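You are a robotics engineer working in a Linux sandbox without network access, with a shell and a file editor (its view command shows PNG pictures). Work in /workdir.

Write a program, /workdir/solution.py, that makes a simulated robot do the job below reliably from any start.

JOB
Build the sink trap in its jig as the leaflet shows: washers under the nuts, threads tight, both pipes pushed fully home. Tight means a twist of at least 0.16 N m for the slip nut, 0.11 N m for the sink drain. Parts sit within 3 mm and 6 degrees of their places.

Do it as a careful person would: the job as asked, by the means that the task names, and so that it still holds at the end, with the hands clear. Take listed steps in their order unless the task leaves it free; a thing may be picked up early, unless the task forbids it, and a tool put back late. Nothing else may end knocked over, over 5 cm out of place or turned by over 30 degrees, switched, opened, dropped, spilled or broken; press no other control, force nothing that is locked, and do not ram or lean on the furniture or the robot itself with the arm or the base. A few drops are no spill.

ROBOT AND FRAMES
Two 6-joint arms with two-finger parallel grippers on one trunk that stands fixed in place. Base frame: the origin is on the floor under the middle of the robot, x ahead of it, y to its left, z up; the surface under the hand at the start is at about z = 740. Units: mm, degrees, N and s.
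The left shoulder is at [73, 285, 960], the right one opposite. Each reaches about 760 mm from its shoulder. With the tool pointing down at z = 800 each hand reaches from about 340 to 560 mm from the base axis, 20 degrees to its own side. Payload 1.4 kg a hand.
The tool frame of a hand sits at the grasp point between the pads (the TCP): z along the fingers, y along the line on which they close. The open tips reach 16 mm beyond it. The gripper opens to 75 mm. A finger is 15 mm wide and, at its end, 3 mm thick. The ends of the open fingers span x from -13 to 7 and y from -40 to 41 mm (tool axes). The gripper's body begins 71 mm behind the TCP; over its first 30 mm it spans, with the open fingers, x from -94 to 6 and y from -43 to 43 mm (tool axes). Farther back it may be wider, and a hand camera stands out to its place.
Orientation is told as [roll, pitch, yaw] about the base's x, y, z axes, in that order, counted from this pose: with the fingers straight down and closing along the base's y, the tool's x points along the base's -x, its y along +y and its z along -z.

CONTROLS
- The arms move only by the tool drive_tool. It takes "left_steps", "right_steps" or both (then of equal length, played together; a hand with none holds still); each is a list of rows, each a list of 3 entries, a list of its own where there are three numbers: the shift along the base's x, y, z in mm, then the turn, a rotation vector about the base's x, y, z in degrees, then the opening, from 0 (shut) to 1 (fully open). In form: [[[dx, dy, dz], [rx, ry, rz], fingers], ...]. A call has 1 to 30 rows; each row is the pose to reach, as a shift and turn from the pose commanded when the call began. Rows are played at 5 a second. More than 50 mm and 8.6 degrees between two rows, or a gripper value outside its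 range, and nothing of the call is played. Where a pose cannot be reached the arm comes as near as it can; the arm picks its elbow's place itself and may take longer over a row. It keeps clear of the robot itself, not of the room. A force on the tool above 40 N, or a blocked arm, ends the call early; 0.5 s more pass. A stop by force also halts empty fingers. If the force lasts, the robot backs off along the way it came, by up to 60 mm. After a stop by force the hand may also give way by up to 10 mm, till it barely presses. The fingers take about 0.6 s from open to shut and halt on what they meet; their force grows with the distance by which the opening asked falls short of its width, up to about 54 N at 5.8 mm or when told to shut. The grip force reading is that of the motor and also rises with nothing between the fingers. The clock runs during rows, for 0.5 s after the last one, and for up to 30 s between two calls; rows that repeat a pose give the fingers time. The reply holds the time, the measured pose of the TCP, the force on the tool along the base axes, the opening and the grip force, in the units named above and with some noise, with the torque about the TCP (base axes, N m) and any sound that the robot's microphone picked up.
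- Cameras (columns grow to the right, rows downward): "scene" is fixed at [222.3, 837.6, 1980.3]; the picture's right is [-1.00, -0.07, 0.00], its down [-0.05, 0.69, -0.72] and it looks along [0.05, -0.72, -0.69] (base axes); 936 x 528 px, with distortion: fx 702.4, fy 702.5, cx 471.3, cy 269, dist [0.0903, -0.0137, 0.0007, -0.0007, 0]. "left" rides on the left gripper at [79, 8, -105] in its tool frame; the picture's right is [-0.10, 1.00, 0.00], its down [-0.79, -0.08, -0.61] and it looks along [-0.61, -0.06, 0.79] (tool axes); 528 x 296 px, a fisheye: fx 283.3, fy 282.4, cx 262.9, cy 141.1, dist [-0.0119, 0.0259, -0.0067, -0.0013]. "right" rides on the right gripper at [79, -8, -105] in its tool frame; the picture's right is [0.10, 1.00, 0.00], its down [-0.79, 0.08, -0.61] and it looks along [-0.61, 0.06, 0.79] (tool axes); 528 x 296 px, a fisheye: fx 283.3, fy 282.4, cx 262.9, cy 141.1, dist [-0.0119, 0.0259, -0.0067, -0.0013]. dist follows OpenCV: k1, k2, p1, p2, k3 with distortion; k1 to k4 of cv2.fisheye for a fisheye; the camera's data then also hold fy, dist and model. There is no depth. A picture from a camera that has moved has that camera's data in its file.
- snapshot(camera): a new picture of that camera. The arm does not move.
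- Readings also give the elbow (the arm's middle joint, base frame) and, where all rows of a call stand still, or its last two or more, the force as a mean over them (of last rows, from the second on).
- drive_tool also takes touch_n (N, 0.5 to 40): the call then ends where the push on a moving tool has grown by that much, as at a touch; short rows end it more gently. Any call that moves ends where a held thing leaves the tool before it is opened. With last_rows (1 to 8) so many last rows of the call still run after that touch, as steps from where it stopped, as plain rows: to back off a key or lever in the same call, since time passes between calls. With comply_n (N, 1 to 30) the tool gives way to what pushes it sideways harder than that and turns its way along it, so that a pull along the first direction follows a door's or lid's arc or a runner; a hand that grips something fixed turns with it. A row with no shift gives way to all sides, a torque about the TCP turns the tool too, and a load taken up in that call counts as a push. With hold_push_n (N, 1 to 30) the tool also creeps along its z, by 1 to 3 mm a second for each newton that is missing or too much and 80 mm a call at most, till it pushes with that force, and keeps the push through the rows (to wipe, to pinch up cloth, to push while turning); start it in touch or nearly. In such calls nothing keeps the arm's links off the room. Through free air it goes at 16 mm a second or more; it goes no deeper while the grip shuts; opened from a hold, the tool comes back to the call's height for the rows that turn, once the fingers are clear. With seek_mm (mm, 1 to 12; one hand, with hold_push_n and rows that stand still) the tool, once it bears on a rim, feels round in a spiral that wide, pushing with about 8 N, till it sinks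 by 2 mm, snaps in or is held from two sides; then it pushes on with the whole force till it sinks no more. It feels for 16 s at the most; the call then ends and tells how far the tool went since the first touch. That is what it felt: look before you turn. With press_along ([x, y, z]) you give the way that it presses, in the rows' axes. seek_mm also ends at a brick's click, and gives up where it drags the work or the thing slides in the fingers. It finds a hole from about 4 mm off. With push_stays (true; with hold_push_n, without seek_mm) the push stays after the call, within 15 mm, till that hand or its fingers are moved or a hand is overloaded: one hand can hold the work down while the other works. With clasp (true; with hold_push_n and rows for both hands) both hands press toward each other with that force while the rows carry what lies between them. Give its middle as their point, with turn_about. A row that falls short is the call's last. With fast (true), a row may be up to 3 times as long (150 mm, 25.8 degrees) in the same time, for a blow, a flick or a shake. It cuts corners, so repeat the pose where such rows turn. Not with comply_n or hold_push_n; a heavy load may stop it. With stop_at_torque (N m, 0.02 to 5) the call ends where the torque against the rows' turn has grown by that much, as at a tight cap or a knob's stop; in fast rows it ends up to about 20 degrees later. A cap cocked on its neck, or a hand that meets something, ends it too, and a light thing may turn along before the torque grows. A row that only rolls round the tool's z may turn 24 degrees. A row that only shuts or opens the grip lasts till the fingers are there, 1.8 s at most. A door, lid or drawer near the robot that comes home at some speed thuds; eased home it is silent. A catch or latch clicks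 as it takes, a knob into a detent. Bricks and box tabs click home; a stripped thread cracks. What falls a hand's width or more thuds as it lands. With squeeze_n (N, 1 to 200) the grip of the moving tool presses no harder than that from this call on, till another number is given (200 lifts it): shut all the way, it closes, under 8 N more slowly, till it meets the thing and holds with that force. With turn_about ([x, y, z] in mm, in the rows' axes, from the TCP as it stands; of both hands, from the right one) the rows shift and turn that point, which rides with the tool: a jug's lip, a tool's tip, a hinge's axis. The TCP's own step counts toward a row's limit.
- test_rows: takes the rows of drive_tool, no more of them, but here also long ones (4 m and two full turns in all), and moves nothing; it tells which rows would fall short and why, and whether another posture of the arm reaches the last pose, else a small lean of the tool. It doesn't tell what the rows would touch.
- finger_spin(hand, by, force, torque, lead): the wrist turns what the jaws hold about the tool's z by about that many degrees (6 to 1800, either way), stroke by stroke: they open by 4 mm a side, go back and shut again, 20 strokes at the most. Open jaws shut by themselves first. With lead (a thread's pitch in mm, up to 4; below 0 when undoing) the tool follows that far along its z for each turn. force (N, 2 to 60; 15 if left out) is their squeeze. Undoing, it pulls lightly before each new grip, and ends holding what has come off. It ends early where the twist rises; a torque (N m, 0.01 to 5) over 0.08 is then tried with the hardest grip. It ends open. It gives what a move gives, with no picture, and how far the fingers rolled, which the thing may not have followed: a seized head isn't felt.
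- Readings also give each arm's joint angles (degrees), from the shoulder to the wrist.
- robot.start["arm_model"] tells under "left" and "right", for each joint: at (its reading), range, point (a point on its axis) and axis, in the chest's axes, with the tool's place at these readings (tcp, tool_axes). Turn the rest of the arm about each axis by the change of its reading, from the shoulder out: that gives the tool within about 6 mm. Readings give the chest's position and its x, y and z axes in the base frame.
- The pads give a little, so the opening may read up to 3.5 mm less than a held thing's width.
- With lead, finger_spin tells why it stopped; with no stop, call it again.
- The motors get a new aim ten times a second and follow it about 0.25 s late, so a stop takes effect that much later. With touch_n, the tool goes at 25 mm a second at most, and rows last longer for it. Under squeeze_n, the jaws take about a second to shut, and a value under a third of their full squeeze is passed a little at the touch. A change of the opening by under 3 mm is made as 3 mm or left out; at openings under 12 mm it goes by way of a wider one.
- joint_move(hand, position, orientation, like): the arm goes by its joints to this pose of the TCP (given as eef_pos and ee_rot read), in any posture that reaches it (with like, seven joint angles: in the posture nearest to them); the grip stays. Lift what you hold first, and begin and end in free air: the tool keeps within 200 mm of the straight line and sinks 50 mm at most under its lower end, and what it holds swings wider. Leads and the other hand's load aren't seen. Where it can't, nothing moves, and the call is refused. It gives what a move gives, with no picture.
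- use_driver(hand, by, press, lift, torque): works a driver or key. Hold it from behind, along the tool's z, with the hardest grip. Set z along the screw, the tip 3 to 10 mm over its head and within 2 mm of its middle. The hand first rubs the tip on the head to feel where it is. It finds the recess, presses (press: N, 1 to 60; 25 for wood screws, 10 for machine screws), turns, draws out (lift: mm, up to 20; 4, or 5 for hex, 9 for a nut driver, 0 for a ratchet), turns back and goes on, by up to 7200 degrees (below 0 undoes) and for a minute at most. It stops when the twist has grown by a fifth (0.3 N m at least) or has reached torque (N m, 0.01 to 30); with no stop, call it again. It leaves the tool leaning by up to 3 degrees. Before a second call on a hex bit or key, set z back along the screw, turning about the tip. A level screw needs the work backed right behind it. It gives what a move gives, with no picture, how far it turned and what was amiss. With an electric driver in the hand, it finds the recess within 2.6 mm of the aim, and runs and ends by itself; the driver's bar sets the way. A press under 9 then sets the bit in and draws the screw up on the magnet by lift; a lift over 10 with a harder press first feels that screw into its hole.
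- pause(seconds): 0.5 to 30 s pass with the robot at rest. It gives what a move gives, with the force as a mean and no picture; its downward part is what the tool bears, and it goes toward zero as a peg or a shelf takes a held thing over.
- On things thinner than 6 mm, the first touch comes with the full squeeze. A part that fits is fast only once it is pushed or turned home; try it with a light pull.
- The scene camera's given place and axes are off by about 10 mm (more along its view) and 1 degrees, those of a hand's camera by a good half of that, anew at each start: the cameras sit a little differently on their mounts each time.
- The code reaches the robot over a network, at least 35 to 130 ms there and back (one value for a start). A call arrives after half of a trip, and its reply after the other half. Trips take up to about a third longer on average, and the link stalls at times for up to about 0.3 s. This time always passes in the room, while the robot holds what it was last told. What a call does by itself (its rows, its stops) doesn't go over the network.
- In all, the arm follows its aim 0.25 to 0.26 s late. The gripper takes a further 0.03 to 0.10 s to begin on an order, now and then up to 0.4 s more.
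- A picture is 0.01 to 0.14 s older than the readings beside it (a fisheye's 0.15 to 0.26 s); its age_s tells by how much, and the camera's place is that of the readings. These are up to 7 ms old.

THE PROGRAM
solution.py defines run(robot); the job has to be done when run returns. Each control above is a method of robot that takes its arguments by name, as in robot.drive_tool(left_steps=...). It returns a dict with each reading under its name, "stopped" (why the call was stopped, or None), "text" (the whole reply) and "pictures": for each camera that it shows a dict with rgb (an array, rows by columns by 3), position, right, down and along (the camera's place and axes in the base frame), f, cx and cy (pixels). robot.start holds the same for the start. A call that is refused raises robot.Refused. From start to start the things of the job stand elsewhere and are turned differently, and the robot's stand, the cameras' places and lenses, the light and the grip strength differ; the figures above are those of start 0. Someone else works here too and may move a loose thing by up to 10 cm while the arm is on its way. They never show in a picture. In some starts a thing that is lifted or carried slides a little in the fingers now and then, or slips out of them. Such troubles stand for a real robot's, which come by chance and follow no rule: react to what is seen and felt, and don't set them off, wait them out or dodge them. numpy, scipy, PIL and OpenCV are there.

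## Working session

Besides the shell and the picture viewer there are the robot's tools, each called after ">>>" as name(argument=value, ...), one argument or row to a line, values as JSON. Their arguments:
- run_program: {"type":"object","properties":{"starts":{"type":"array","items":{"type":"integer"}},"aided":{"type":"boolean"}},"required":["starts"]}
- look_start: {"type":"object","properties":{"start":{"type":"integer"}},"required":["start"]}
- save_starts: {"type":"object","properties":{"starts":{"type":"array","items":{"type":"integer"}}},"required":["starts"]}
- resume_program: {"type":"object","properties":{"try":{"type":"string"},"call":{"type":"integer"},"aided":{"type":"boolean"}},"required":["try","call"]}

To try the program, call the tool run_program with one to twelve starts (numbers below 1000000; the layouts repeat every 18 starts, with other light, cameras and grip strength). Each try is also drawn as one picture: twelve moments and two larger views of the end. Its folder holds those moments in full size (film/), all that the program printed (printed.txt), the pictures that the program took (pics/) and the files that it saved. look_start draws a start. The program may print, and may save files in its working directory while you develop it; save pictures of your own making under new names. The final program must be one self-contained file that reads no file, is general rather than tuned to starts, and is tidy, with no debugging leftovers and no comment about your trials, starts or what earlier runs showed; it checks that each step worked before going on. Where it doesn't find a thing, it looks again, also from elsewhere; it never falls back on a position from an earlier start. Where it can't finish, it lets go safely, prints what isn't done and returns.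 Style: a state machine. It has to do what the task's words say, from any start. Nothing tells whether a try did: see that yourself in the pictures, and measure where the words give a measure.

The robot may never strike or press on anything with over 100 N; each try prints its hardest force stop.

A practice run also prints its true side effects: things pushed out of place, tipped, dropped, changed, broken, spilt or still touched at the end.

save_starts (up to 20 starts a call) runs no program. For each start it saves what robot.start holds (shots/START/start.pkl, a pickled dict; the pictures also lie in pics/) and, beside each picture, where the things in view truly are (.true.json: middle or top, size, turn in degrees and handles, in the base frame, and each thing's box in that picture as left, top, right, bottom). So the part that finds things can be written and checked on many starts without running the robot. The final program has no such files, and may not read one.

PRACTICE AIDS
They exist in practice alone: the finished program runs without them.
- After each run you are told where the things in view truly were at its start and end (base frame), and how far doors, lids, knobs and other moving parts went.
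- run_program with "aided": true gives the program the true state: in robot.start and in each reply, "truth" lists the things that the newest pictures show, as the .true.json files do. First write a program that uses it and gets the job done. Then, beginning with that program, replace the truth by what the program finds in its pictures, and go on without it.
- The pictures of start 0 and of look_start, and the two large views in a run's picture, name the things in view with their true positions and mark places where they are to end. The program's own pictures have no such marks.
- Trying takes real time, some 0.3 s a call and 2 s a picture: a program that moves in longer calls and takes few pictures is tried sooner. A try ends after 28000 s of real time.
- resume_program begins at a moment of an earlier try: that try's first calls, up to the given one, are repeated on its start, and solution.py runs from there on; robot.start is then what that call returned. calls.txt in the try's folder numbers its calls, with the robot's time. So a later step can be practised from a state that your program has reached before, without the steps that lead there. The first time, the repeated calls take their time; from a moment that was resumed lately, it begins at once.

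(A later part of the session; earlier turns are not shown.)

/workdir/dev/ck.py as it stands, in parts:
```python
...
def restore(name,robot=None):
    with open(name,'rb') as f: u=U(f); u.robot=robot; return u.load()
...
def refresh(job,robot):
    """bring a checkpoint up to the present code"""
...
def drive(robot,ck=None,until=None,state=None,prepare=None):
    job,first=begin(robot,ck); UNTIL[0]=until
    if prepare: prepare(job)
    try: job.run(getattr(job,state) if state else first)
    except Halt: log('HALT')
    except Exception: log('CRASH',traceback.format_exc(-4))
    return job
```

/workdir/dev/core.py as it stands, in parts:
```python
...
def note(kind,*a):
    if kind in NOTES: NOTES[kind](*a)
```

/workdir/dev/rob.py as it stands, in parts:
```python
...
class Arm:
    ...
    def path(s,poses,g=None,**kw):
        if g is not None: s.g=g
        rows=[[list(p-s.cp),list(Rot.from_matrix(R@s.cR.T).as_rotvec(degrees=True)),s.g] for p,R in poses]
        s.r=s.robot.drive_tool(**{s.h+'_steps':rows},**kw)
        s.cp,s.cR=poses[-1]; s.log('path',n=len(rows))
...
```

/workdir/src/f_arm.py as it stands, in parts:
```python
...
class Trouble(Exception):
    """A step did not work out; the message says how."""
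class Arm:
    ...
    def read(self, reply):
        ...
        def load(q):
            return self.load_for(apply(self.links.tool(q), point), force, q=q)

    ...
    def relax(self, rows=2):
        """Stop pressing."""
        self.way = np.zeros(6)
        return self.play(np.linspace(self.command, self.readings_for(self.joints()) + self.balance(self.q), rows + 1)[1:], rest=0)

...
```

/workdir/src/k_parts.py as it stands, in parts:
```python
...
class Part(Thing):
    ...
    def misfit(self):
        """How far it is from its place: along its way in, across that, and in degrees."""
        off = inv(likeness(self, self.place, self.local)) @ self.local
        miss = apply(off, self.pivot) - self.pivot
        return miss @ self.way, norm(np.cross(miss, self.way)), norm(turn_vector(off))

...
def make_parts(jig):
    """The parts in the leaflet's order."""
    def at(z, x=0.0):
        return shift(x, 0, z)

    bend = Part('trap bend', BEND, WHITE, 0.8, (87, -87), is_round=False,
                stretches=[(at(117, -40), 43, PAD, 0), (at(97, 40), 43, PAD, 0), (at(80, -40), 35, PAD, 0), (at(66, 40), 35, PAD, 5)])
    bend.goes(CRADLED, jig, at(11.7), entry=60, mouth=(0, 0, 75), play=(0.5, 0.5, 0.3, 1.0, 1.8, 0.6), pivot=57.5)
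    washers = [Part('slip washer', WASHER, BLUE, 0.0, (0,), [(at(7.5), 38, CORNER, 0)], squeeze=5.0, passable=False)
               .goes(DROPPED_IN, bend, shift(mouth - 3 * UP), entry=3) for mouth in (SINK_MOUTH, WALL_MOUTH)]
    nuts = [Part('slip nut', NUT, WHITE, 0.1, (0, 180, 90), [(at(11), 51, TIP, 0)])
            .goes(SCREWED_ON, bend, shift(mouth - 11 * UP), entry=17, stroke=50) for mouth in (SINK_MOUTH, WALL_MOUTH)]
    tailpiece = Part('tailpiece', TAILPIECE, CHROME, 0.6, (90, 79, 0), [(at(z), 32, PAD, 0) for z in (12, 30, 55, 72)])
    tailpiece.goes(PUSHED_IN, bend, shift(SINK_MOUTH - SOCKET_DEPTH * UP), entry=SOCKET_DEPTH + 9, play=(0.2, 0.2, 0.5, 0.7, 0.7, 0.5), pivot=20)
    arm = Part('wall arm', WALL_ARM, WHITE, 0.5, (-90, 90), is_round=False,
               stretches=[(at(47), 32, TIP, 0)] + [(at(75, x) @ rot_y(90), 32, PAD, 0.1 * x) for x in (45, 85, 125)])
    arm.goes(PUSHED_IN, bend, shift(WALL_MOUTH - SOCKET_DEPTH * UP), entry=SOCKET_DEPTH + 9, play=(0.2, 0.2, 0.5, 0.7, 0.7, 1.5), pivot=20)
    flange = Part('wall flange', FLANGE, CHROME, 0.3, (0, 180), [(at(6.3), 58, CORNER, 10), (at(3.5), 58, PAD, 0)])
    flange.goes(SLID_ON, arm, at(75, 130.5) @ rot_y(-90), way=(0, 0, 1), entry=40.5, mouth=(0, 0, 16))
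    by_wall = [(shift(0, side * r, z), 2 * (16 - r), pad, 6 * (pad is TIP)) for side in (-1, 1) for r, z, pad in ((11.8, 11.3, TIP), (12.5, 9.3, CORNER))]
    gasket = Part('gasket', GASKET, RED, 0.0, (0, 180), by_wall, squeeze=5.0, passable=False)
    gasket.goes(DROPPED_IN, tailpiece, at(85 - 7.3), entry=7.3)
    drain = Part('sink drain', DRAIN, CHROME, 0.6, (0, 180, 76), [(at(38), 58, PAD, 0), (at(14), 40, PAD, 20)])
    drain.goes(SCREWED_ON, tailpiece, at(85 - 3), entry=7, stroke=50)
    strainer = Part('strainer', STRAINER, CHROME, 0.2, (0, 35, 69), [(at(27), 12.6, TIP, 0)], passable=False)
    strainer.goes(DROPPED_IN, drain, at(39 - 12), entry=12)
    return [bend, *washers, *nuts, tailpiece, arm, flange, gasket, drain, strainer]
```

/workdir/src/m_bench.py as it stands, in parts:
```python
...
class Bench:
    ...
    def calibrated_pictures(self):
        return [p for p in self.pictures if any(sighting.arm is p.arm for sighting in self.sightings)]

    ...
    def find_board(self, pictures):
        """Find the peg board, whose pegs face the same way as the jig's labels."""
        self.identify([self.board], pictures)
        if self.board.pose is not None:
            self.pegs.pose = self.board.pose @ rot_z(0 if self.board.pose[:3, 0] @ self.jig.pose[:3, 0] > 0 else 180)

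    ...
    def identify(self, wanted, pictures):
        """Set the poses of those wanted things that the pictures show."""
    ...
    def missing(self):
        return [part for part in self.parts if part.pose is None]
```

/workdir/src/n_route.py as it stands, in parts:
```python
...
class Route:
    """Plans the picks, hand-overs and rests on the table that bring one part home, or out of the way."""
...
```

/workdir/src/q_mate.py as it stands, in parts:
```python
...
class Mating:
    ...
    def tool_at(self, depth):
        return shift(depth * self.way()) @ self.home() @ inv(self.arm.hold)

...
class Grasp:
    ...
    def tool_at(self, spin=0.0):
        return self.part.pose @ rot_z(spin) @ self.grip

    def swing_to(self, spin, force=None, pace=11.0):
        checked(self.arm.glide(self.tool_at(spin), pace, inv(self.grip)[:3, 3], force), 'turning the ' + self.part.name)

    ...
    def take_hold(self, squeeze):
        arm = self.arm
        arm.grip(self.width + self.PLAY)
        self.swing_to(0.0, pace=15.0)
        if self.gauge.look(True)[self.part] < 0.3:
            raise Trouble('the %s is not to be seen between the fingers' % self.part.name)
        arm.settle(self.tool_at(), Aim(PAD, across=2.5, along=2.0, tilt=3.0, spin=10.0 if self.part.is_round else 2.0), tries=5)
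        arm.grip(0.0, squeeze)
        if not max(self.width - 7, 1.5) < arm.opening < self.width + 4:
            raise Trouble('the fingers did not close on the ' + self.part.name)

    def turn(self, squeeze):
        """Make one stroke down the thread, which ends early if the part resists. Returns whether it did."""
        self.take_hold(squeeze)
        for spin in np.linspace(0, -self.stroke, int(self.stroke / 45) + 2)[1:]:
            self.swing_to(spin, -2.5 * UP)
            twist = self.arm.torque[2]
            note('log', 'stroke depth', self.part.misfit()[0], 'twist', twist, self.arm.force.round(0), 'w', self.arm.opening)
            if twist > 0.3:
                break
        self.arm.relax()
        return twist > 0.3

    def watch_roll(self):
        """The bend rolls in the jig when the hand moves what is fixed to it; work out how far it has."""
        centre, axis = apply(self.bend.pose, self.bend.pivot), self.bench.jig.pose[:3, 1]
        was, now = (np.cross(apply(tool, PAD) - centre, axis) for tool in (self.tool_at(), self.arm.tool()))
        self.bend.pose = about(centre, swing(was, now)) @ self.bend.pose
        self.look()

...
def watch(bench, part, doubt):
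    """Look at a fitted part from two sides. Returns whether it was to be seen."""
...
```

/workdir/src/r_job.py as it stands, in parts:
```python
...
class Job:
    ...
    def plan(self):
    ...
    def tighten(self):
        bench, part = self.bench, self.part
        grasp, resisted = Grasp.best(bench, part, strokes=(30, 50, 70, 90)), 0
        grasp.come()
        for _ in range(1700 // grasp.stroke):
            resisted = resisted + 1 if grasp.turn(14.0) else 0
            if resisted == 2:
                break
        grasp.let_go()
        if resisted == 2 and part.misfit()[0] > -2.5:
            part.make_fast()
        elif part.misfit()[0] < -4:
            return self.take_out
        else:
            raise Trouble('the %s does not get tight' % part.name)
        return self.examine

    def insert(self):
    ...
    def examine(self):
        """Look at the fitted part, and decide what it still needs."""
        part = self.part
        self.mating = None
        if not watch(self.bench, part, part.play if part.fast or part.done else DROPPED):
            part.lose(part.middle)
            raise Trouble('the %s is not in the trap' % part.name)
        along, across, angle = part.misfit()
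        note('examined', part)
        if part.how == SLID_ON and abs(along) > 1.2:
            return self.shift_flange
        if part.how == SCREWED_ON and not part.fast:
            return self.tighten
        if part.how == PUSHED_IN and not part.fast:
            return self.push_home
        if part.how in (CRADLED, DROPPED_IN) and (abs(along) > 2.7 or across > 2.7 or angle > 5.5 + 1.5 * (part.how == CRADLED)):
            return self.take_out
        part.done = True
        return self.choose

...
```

```bash
cd /workdir; python - <<'E'
def sub(f,a,b,n=1):
    s=open(f).read(); assert s.count(a)>=1,(f,a); assert n==0 or s.count(a)==n,(f,a,s.count(a)); open(f,'w').write(s.replace(a,b))
sub('src/k_parts.py',"at(85 - 3), entry=7, stroke=50)","at(74), entry=13.5, stroke=50)")
f='src/q_mate.py'
s=open(f).read(); a=s.index("    def turn(self, squeeze):"); b=s.index("    def watch_roll(")
s=s[:a]+'''    def turn(self, squeeze):
        """Make one stroke down the thread; on a tight part the fingers slip. Returns the twist at its end, in N m."""
        self.take_hold(squeeze)
        self.swing_to(-self.stroke, -2.5 * UP)
        twist = self.arm.torque[2]
        note('log', 'stroke depth', self.part.misfit()[0], 'twist', twist, self.arm.force.round(0), 'w', self.arm.opening)
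        self.arm.relax()
        return twist

'''+s[b:]
s=s.replace("def swing_to(self, spin, force=None, pace=11.0):","def swing_to(self, spin, force=None):").replace("self.tool_at(spin), pace, inv(self.grip)","self.tool_at(spin), 16.0, inv(self.grip)").replace("self.swing_to(0.0, pace=15.0)","self.swing_to(0.0)")
open(f,'w').write(s)
f='src/r_job.py'
sub(f,"strokes=(30, 50, 70, 90))","strokes=(30, 50, 70, 90, 120, 150))")
sub(f,"resisted + 1 if grasp.turn(14.0) else 0","resisted + 1 if grasp.turn(17.0) > 0.3 else 0")
sub(f,"""            raise Trouble('the %s does not get tight' % part.name)
        return self.examine
""","""            raise Trouble('the %s does not get tight' % part.name)
        return self.examine
""")
sub(f,"""        if not watch(self.bench, part, part.play if part.fast or part.done else DROPPED):""","""        if not part.fast and not watch(self.bench, part, DROPPED):""")
E
cd dev; cat > mem.py <<'E'
from ck import *
import resource
class Rb: start=pickle.load(open('/workdir/shots/3/start.pkl','rb')); Refused=Exception
print(resource.getrusage(0).ru_maxrss/1e3)
job,st=restore('/workdir/runs/038_start3/ck_68_take_stock.pkl'); print(resource.getrusage(0).ru_maxrss/1e3); refresh(job,Rb); b=job.bench
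pics=b.calibrated_pictures(); b.find_board(pics); b.identify(b.missing(),pics); print(len(pics),resource.getrusage(0).ru_maxrss/1e3)
print({k:getattr(v,'nbytes',0)//1000 for k,v in pics[-1].__dict__.items()})
Route(b,b.parts[0]).plan(); print(resource.getrusage(0).ru_maxrss/1e3)
E
python mem.py; ls -la ../runs/038_start3/ck_68*
```

```text
110.756
141.604
29 238.4
{'rgb': 468, 'height': 0, 'width': 0, 'focal': 0, 'centre': 0, 'dist': 0, 'fisheye': 0, 'told': 0, 'pose': 0, 'free': 156, 'arm': 0, 'q': 0, 'lead': 0, 'opening': 0, 'whole': 156, 'hues': 156, 'kind': 156, 'other_q': 0, 'tool': 0}
239.712
-rw-r--r-- 1 agent agent 32236905 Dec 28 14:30 ../runs/038_start3/ck_68_take_stock.pkl
```

```bash
cd /workdir; ls; wc -l src/*.py dev/ck.py dev/core.py; cat solution.py; cat dev/ck.py; cat dev/last.sh; free -m; nproc
```

```text
bak
dev
pics
runs
shots
solution.py
src
start0
   148 src/a_geom.py
   188 src/b_shapes.py
   266 src/c_vision.py
    57 src/d_hand.py
    83 src/e_kin.py
   265 src/f_arm.py
    67 src/g_models.py
   108 src/h_calibrate.py
   224 src/i_find.py
   133 src/j_space.py
   104 src/k_parts.py
   365 src/m_bench.py
   171 src/n_route.py
    86 src/o_gauge.py
   171 src/p_handle.py
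   301 src/q_mate.py
   286 src/r_job.py
   131 dev/ck.py
    47 dev/core.py
  3201 total
import sys; sys.path.insert(0,'/workdir/dev')
from ck import *
def run(robot):
    def prepare(job): job.bench.pegs.shape=PEGS
    drive(robot,('056_start3',1152),state='choose',prepare=prepare,until=lambda j,s:s=='recover' and j.troubles[j.part]>0+3*(j.part.how==SLID_ON))
from core import *
import io,sys,core,traceback
SH={k:v for k,v in globals().items() if isinstance(v,Shape)}
class P(pickle.Pickler):
    def persistent_id(s,o):
        if o is s.robot: return 'robot'
        if isinstance(o,Shape): return next((k for k,v in SH.items() if v is o),None)
class Gone: pass
class U(pickle.Unpickler):
    def find_class(s,m,n):
        try: return super().find_class(m,n)
        except AttributeError: return Gone
    def persistent_load(s,k): return s.robot if k=='robot' else SH[k]
def save(o,robot,name):
    with open(name,'wb') as f: p=P(f); p.robot=robot; p.dump(o)
def restore(name,robot=None):
    with open(name,'rb') as f: u=U(f); u.robot=robot; return u.load()
class Proxy:
    def __init__(s,robot,n=0): s.r,s.n,s.start,s.Refused,s.last,s.truth=robot,n,robot.start,robot.Refused,robot.start,None
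    def __getattr__(s,k):
        def f(**a):
            s.n+=1; r=getattr(s.r,k)(**a)
            if k!='snapshot': s.last=r
            if r.get('truth'): s.truth=r['truth']
            if r.get('stopped'): log('STOPPED',k,r['stopped'])
            for key in r:
                if 'out of reach' in key: log('REACH',key,r[key])
                if 'sound' in key.lower() or 'heard' in key.lower(): log('SOUND',key,r[key])
            return r
        return f
R=[None]
def log(*a):
    with open('log.txt','a') as f: print('%d'%(R[0].n if R[0] else 0),*[round(float(x),2) if isinstance(x,(float,np.floating)) else x for x in a],file=f)
def desc(m):
    if m.kind=='pass': return 'pass>%s z%d'%(m.arm.name[0],apply(m.grip,PAD)[2])
    return '%s %s z%d t%d j3=%d o%d'%(m.kind,m.arm.name[0],apply(m.grip,PAD)[2],angle_between(m.tool[:3,2],-UP),m.arm.links.joints(m.tool)[2],m.opening-m.width)
def n_gauge(g,pic,outs,poses,x):
    log('#gauge',g.arm.name[0],' '.join('%s %.2f/%d'%(t.name.split()[-1],s,o.count) for (t,s),o in zip(g.support.items(),outs)),'drift',x[:6].round(1),*[w for t,v in zip(g.doubts,x[6:].reshape(-1,6)) for w in (t.name.split()[-1],v.round(1))])
    os.makedirs('g',exist_ok=True); c=copy.copy(pic); c.arm=None
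    with open('g/%d.pkl'%(R[0].n if R[0] else 0),'wb') as f: pickle.dump((c,[(t.name,T) for t,T in zip(g.support,poses)]),f)
    cv2.imwrite('g/%d.jpg'%(R[0].n if R[0] else 0),draw(pic,list(zip(outs,poses)),3,box=((263,120),300,230))[...,::-1])
def n_spotted(p,s,T,pic):
    log('  spotted',p.name,s,difference(p.pose@shift(p.shape.middle),T@shift(p.shape.middle)).round(1))
    os.makedirs('g',exist_ok=True); c=copy.copy(pic); c.arm=None; U=inv(pic.pose)@T
    with open('g/%d.pkl'%R[0].n,'wb') as f: pickle.dump((c,[('before',inv(pic.pose)@p.pose),(p.name,U)]),f)
    cv2.imwrite('g/%d.jpg'%R[0].n,draw(pic,[(Outline(pic,p.shape,U),U)],3,box=((263,120),300,230))[...,::-1])
NOTES.update(gauge=n_gauge,reached=lambda a,left,d:log('  reached',left,d.round(1)),closed=lambda a,w:log('  closed',a.opening,w,R[0].last[a.name+'_grip_force']),
    spotted=n_spotted,plan=lambda p,ms:log('PLAN',p.name,' | '.join(map(desc,ms)) if ms else None),log=log)
def checkpoint(job,state):
    keep=job.bench.pictures; job.bench.pictures=keep if state=='take_stock' else []
    save((job,state),R[0],'ck_%d_%s.pkl'%(R[0].n,state)); job.bench.pictures=keep
def begin(robot,ck=None):
    """ck: (try, call)"""
    if ck is None or 'time' not in robot.start or robot.start['time']==0:
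        R[0]=Proxy(robot); job=Job(R[0]); return job,job.survey
    R[0]=Proxy(robot,ck[1]); f=sorted(glob.glob('/workdir/runs/%s*/ck_%d_*.pkl'%ck),key=os.path.getmtime)[-1 if len(ck)<3 else ck[2]]
    job,state=restore(f,R[0]); refresh(job,robot); return job,getattr(job,state,None)
def machine(job,state,until=lambda job,state:False):
    while state:
        checkpoint(job,state.__name__); log('STATE',state.__name__,job.part.name if job.part else '','t=%.0f cpu=%.0f'%(R[0].last.get('time',0),time.process_time()))
        if until(job,state.__name__): return state
        try: state=state()
        except Trouble as e: log('TROUBLE',e); return None
        except Exception: log('CRASH',traceback.format_exc(-3)); return None

def refresh(job,robot):
    """bring a checkpoint up to the present code"""
    b=job.bench; new=Job(Proxy(robot)); nb=new.bench
    for o,n in [(job,new),(b,nb)]+list(zip(b.arms,nb.arms)):
        for k,v in n.__dict__.items(): o.__dict__.setdefault(k,v)
    for o in b.parts:
        if 'pose' in o.__dict__: o.local=o.__dict__.pop('pose'); o.was=o.fitted; o.fitted=False
    for o in b.parts:
        if o.__dict__.pop('was',False): o.mark(True,o.local)
    m=dict(zip([nb.jig]+nb.parts,[b.jig]+b.parts))
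    for o,n in zip(b.parts,nb.parts):
        for k,v in n.__dict__.items():
            if k not in ('pose','local','fitted') and not (k in KEEP and k in o.__dict__): o.__dict__[k]=m.get(v,v) if isinstance(v,Thing) else v
KEEP=('base','done','fast','last_seen','play')
def n_lag(a,slid):
    with open('lag.txt','a') as f: print(a.side,a.held.weight if a.held else -1,*a.q.round(2),*(a.way*slid),*(a.command-a.q).round(2),file=f)
NOTES.update(lag=n_lag)
def n_mate(m,what):
    a=m.arm; log('  ',what,'depth %.1f side %.1f tilt %.1f'%m.offset(),'F',a.force.round(0),'w %.1f'%a.opening)
NOTES.update(mate=n_mate)
def fit_state(part):
    return as_nudge(inv(likeness(part,part.goal(),part.pose))@part.pose).round(1)

def wrench(a,point,way=0.):
    """force and torque that the tool exerts, from the leads"""
    J=a.links.jacobian(a.joints(),point); A=np.hstack([np.degrees(J[:3].T)/1000,J[3:].T])
    return np.linalg.solve(A,STIFFNESS*(a.command-a.q-a.balance(a.q)-way*a.band(a.q)))

def tru(part):
    """true centre, yaw, tilt of the nearest thing of this name; and the believed one"""
    key=part.name.split()[-1]; c=[t for t in (R[0].truth or []) if t['name'].split()[-1]==key]
    if not c: return 'unseen'
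    ref=apply(part.goal(),part.shape.middle) if isinstance(part,Part) else part.middle
    t=min(c,key=lambda t:norm(np.array(t['centre'])-ref)); return '%s %s y%d t%d'%(key,' '.join('%d'%x for x in t['centre']),t['yaw'],t['tilt'])
def lead_read(a):
    r=R[0].last; J=a.links.jacobian(a.q,a.links.tool(a.q)[:3,3])
    return -(np.degrees(np.array(r[a.name+'_contact_force'])@J[:3])/1000+np.array(r[a.name+'_torque'])@J[3:])/STIFFNESS

NOTES.update(released=lambda m,s:log('  released',s,fit_state(m.part),tru(m.part)))
def auto(robot,run):
    """the checkpoint of that run whose time is the robot's"""
    t=robot.start.get('time',0); best=None
    for d in glob.glob('/workdir/runs/%s*'%run):
        if not os.path.exists(d+'/calls.txt') or os.path.abspath(d)==os.getcwd(): continue
        for l in open(d+'/calls.txt'):
            w=l.split()
            if len(w)>2 and w[0].isdigit() and abs(float(w[1])-t)<.3 and glob.glob('%s/ck_%s_*'%(d,w[0])): best=(os.path.basename(d),int(w[0]))
    return best

class Halt(BaseException): pass
UNTIL=[None]
def n_state(job,state):
    name=state.__name__; checkpoint(job,name)
    log('STATE',name,job.part.name if job.part else '','t=%.0f cpu=%.0f'%(R[0].last.get('time',0),time.process_time()))
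    if UNTIL[0] and UNTIL[0](job,name): raise Halt
def n_stock(b):
    log('STOCK',' '.join('%s:%s'%(p.name.split()[-1][:5],'?' if p.pose is None else '%d,%d,%d/%d'%(*p.middle,angle_between(p.pose[:3,2],UP))) for p in [b.board]+b.parts if not getattr(p,'fitted',0)))
NOTES.update(state=n_state,stock=n_stock,watched=lambda p,n:log('#watched',n,fit_state(p)),
    examined=lambda p:log('EXAMINED',p.name,'%.1f %.1f %.1f'%p.misfit(),'bend',fit_state(p.base if 0 else next(q for q in [p,getattr(p,'base',0),getattr(p.base,'base',0),getattr(getattr(p.base,'base',0),'base',0)] if q.name=='trap bend')),tru(p)))
def drive(robot,ck=None,until=None,state=None,prepare=None):
    job,first=begin(robot,ck); UNTIL[0]=until
    if prepare: prepare(job)
    try: job.run(getattr(job,state) if state else first)
    except Halt: log('HALT')
    except Exception: log('CRASH',traceback.format_exc(-4))
    return job
#!/bin/bash
# usage: last.sh [exclude-pattern] [run]
cd /workdir/runs; n=${2:-$(ls -d [0-9]* | tail -1 | cut -c1-3)}; date +%T
for d in ${n}_*; do echo "== $d"; grep -v "#\|STATE plan\|STATE choose\|STATE handle${1:+\|$1}" $d/log.txt | cut -c1-${W:-190} | tail -${N:-70}; tail -4 $d/printed.txt | cut -c1-200; ls -t $d | grep ^ck_ | head -1; done
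               total        used        free      shared  buff/cache   available
Mem:            3984         359        3464          13         387        3624
Swap:              0           0           0
2
```

```bash
cd /workdir; cat src/r_job.py
```

```text
# ---------------------------------------------------------------- the job, as a state machine

class Job:
    """Each state is a method that returns the next state. Trouble in any of them leads to `recover`."""
    PATIENCE = 9

    def __init__(self, robot):
        self.bench = Bench(robot)
        self.part = self.mating = self.move = self.trouble = None
        self.aside, self.thread_known, self.inspections = False, False, 0
        self.troubles, self.cleared = collections.Counter(), []

    def run(self, state):
        while state:
            note('state', self, state)
            try:
                state = state()
            except Trouble as trouble:
                note('log', 'TROUBLE', trouble)
                self.trouble = trouble
                self.troubles[self.part] += 1
                state = self.recover if self.troubles[self.part] < self.PATIENCE else self.give_up

    # -- finding things

    def survey(self):
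        """Find the jig, and by it how the arms and their cameras truly stand."""
        bench = self.bench
        for arm in sorted(bench.arms, key=lambda arm: abs(arm.tool()[1, 3])):
            arm.jump(PARKED)
        bench.pictures += bench.sweep(Arm.look, offset=-7.0 * (self.troubles[None] % 3))
        bench.find_jig()
        for arm in bench.arms:
            bench.study_jig(arm)
        bench.recalibrate()
        for picture in bench.pictures:
            bench.label(picture)
        return self.take_stock

    def take_stock(self):
        bench = self.bench
        bench.take_stock(bench.calibrated_pictures())
        bench.pictures = []
        if bench.missing():
            bench.take_stock(bench.sweep(bench.look, offset=-10.0))
        note('stock', bench)
        return self.choose

    def search(self):
        """Look for the part where it was last seen, and all over the table."""
        bench, part = self.bench, self.part
        pictures = [] if part.last_seen is None else bench.look_at(part.last_seen, 3, near=250.0)
        bench.take_stock(pictures + bench.sweep(bench.look, offset=bench.chance.uniform(-15, 5)))
        note('stock', bench)
        if part.pose is None:
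            raise Trouble('the %s was not found' % part.name)
        self.thread_known &= part.shape is not TAILPIECE
        return self.plan

    def look_for_thread(self):
        find_thread(self.bench, self.part)
        self.thread_known = True
        return self.plan

    # -- getting a part to the trap

    def choose(self):
        """Turn to the next part of the leaflet, or to one that lies in its way."""
        bench = self.bench
        due = next((part for part in bench.parts if not part.done), None)
        if due is None:
            return self.inspect
        crowding = [part for part in bench.crowding() if part is not due and part not in self.cleared]
        self.part, self.aside, bench.shunned = (crowding + [due])[0], bool(crowding), []
        return self.examine if self.part.fitted else self.plan

    def plan(self):
        bench, part = self.bench, self.part
        if part.pose is None:
            return self.search
        if part.shape is TAILPIECE and not (self.thread_known or self.aside or bench.holder(part)):
            return self.look_for_thread
        moves = Route(bench, part, self.aside).plan()
        note('plan', part, moves)
        if not moves:
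            return self.make_room
        self.move = moves[0]
        return self.bring if self.move.kind == 'place' else self.handle

    def make_room(self):
        """There is no way to handle the part. See whether there would be with a neighbour out of the way."""
        bench, part = self.bench, self.part
        if self.aside and not bench.holder(part):
            self.cleared.append(part)
            return self.choose
        if bench.holder(part):
            set_down(bench, bench.holder(part))
        for other in [] if part.pose is None else bench.neighbours(part):
            if self.troubles[other] < 3 and Route(bench, part, ignoring=[other]).plan() and Route(bench, other, aside=True).plan():
                self.part, self.aside = other, True
                return self.plan
        raise Lost(part)

    def handle(self):
        {'pick': pick, 'pass': hand_over, 'put': put}[self.move.kind](self.bench, self.part, self.move)
        if self.aside and self.move.kind == 'put':
            self.cleared.append(self.part)
            return self.choose
        return self.plan

    def bring(self):
        self.mating = Mating(self.bench, self.part, self.move)
        self.mating.bring()
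        return {CRADLED: self.cradle, DROPPED_IN: self.drop_in, SCREWED_ON: self.set_on_thread, PUSHED_IN: self.insert,
                SLID_ON: self.slide_on}[self.part.how]

    # -- fitting it

    def cradle(self):
        mating = self.mating
        mating.line_up(1.0)
        for depth in (-30, -5):
            checked(mating.arm.glide(mating.tool_at(depth)), 'lowering the ' + self.part.name)
        for force in (0, 6):
            mating.advance(3, force, across=1.0)
        mating.confirm(-4)
        mating.release()
        return self.examine

    def drop_in(self):
        mating = self.mating
        mating.enter(0.5, min(0.73 * self.part.entry, 5))
        mating.advance(0.5, 0.5)
        mating.release()
        return self.examine

    def set_on_thread(self):
        mating = self.mating
        mating.enter(0.5, 0.4 * self.part.entry)
        for force in (0, 4):
            mating.advance(0, force)
        mating.confirm(-9)
        mating.keep_hold()
        return self.tighten

    def tighten(self):
        bench, part = self.bench, self.part
        grasp, resisted = Grasp.best(bench, part, strokes=(30, 50, 70, 90, 120, 150)), 0
        grasp.come()
        for _ in range(1700 // grasp.stroke):
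            resisted = resisted + 1 if grasp.turn(17.0) > 0.3 else 0
            if resisted == 2:
                break
        grasp.let_go()
        if resisted == 2 and part.misfit()[0] > -2.5:
            part.make_fast()
        elif part.misfit()[0] < -4:
            return self.take_out
        else:
            raise Trouble('the %s does not get tight' % part.name)
        return self.examine

    def insert(self):
        mating = self.mating
        mating.enter(0.5, 3.5)
        for depth in (-20, -3):
            mating.advance(depth, patience=3)
            mating.look(True)
        mating.advance(3, 2)
        mating.confirm(-8)
        mating.keep_hold()
        return self.push_home

    def push_home(self):
        grasp = take_grasp(self.bench, self.part, 200.0)
        if not self.part.is_round:
            grasp.align()
        if not grasp.push():
            raise Trouble('the %s does not go home' % self.part.name)
        grasp.straighten()
        grasp.let_go()
        return self.examine

    def slide_on(self):
        mating = self.mating
        mating.enter(0.5, 3.5)
        for depth in (-15, -1):
            mating.advance(depth, patience=3)
            mating.look(True)
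        mating.confirm(-18)
        mating.release()
        return self.examine

    # -- checking it and setting it right

    def examine(self):
        """Look at the fitted part, and decide what it still needs."""
        part = self.part
        self.mating = None
        if not part.fast and not watch(self.bench, part, DROPPED):
            part.lose(part.middle)
            raise Trouble('the %s is not in the trap' % part.name)
        along, across, angle = part.misfit()
        note('examined', part)
        if part.how == SLID_ON and abs(along) > 1.2:
            return self.shift_flange
        if part.how == SCREWED_ON and not part.fast:
            return self.tighten
        if part.how == PUSHED_IN and not part.fast:
            return self.push_home
        if part.how in (CRADLED, DROPPED_IN) and (abs(along) > 2.7 or across > 2.7 or angle > 5.5 + 1.5 * (part.how == CRADLED)):
            return self.take_out
        part.done = True
        return self.choose

    def shift_flange(self):
        self.troubles[self.part] += 1
        grasp = take_grasp(self.bench, self.part, 10.0)
        grasp.slide(-self.part.misfit()[0])
        grasp.let_go()
        return self.examine if self.troubles[self.part] < self.PATIENCE else self.give_up

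    def take_out(self):
        take_grasp(self.bench, self.part, self.part.squeeze).take_out()
        raise Trouble('the %s did not sit right' % self.part.name)

    def inspect(self):
        """Look at the whole trap, and stand it upright if it leans."""
        bend = self.part = self.bench.parts[0]
        watch(self.bench, bend, bend.play)
        note('examined', bend)
        self.inspections += 1
        return self.stand_upright if abs(as_nudge(inv(bend.place) @ bend.local)[4]) > 1.8 and self.inspections < 4 else self.finish

    def stand_upright(self):
        grasp = take_grasp(self.bench, self.bench.parts[5], 20.0)
        grasp.straighten()
        grasp.let_go()
        return self.inspect

    # -- when things go wrong, and the end

    def recover(self):
        """Get the hands clear and see what they still hold."""
        bench, part = self.bench, self.part
        for arm in bench.arms:
            if travel(arm.joints(), PARKED) > 60:
                bench.shunned.append((arm, arm.joints()))
                arm.relax()
            if arm.held and is_empty(arm):
                arm.held = part.lose(apply(arm.tool(), PAD))
        if self.mating:
            self.mating, mating = None, self.mating
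            mating.back_out()
        for arm in sorted(bench.arms, key=lambda arm: arm.held is not None):
            retreat(bench, arm)
        for arm in bench.arms:
            if arm.held and not sees_hold(bench, arm):
                set_down(bench, arm)
        if part is None:
            return self.take_stock if bench.jig.pose is not None else self.survey
        if isinstance(self.trouble, Lost) and part.pose is not None and not bench.holder(part):
            part.lose(part.middle)
        return self.choose if part.done else self.examine if part.fitted else self.plan

    def give_up(self):
        for arm in self.bench.arms:
            for step in (arm.relax, lambda: retreat(self.bench, arm), lambda: arm.held and set_down(self.bench, arm)):
                with contextlib.suppress(Trouble):
                    step()
        print('Gave up: %s.' % self.trouble)
        return self.finish

    def finish(self):
        for arm in self.bench.arms:
            with contextlib.suppress(Trouble):
                self.bench.park(arm)
        left = [part.name for part in self.bench.parts if not part.done]
        print('Not done: %s.' % ', '.join(left) if left else 'The trap is built.')


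def run(robot):
    job = Job(robot)
    job.run(job.survey)
```

```bash
cd /workdir; cat > solution.py <<'E'
import sys; sys.path.insert(0,'/workdir/dev')
from ck import *
def run(robot): drive(robot)
E
cp -r src bak/src_058; df -h /workdir | tail -1; du -sh runs
```

```text
/dev/vda        252G  3.9G   78G   5% /
2.4G	runs
```

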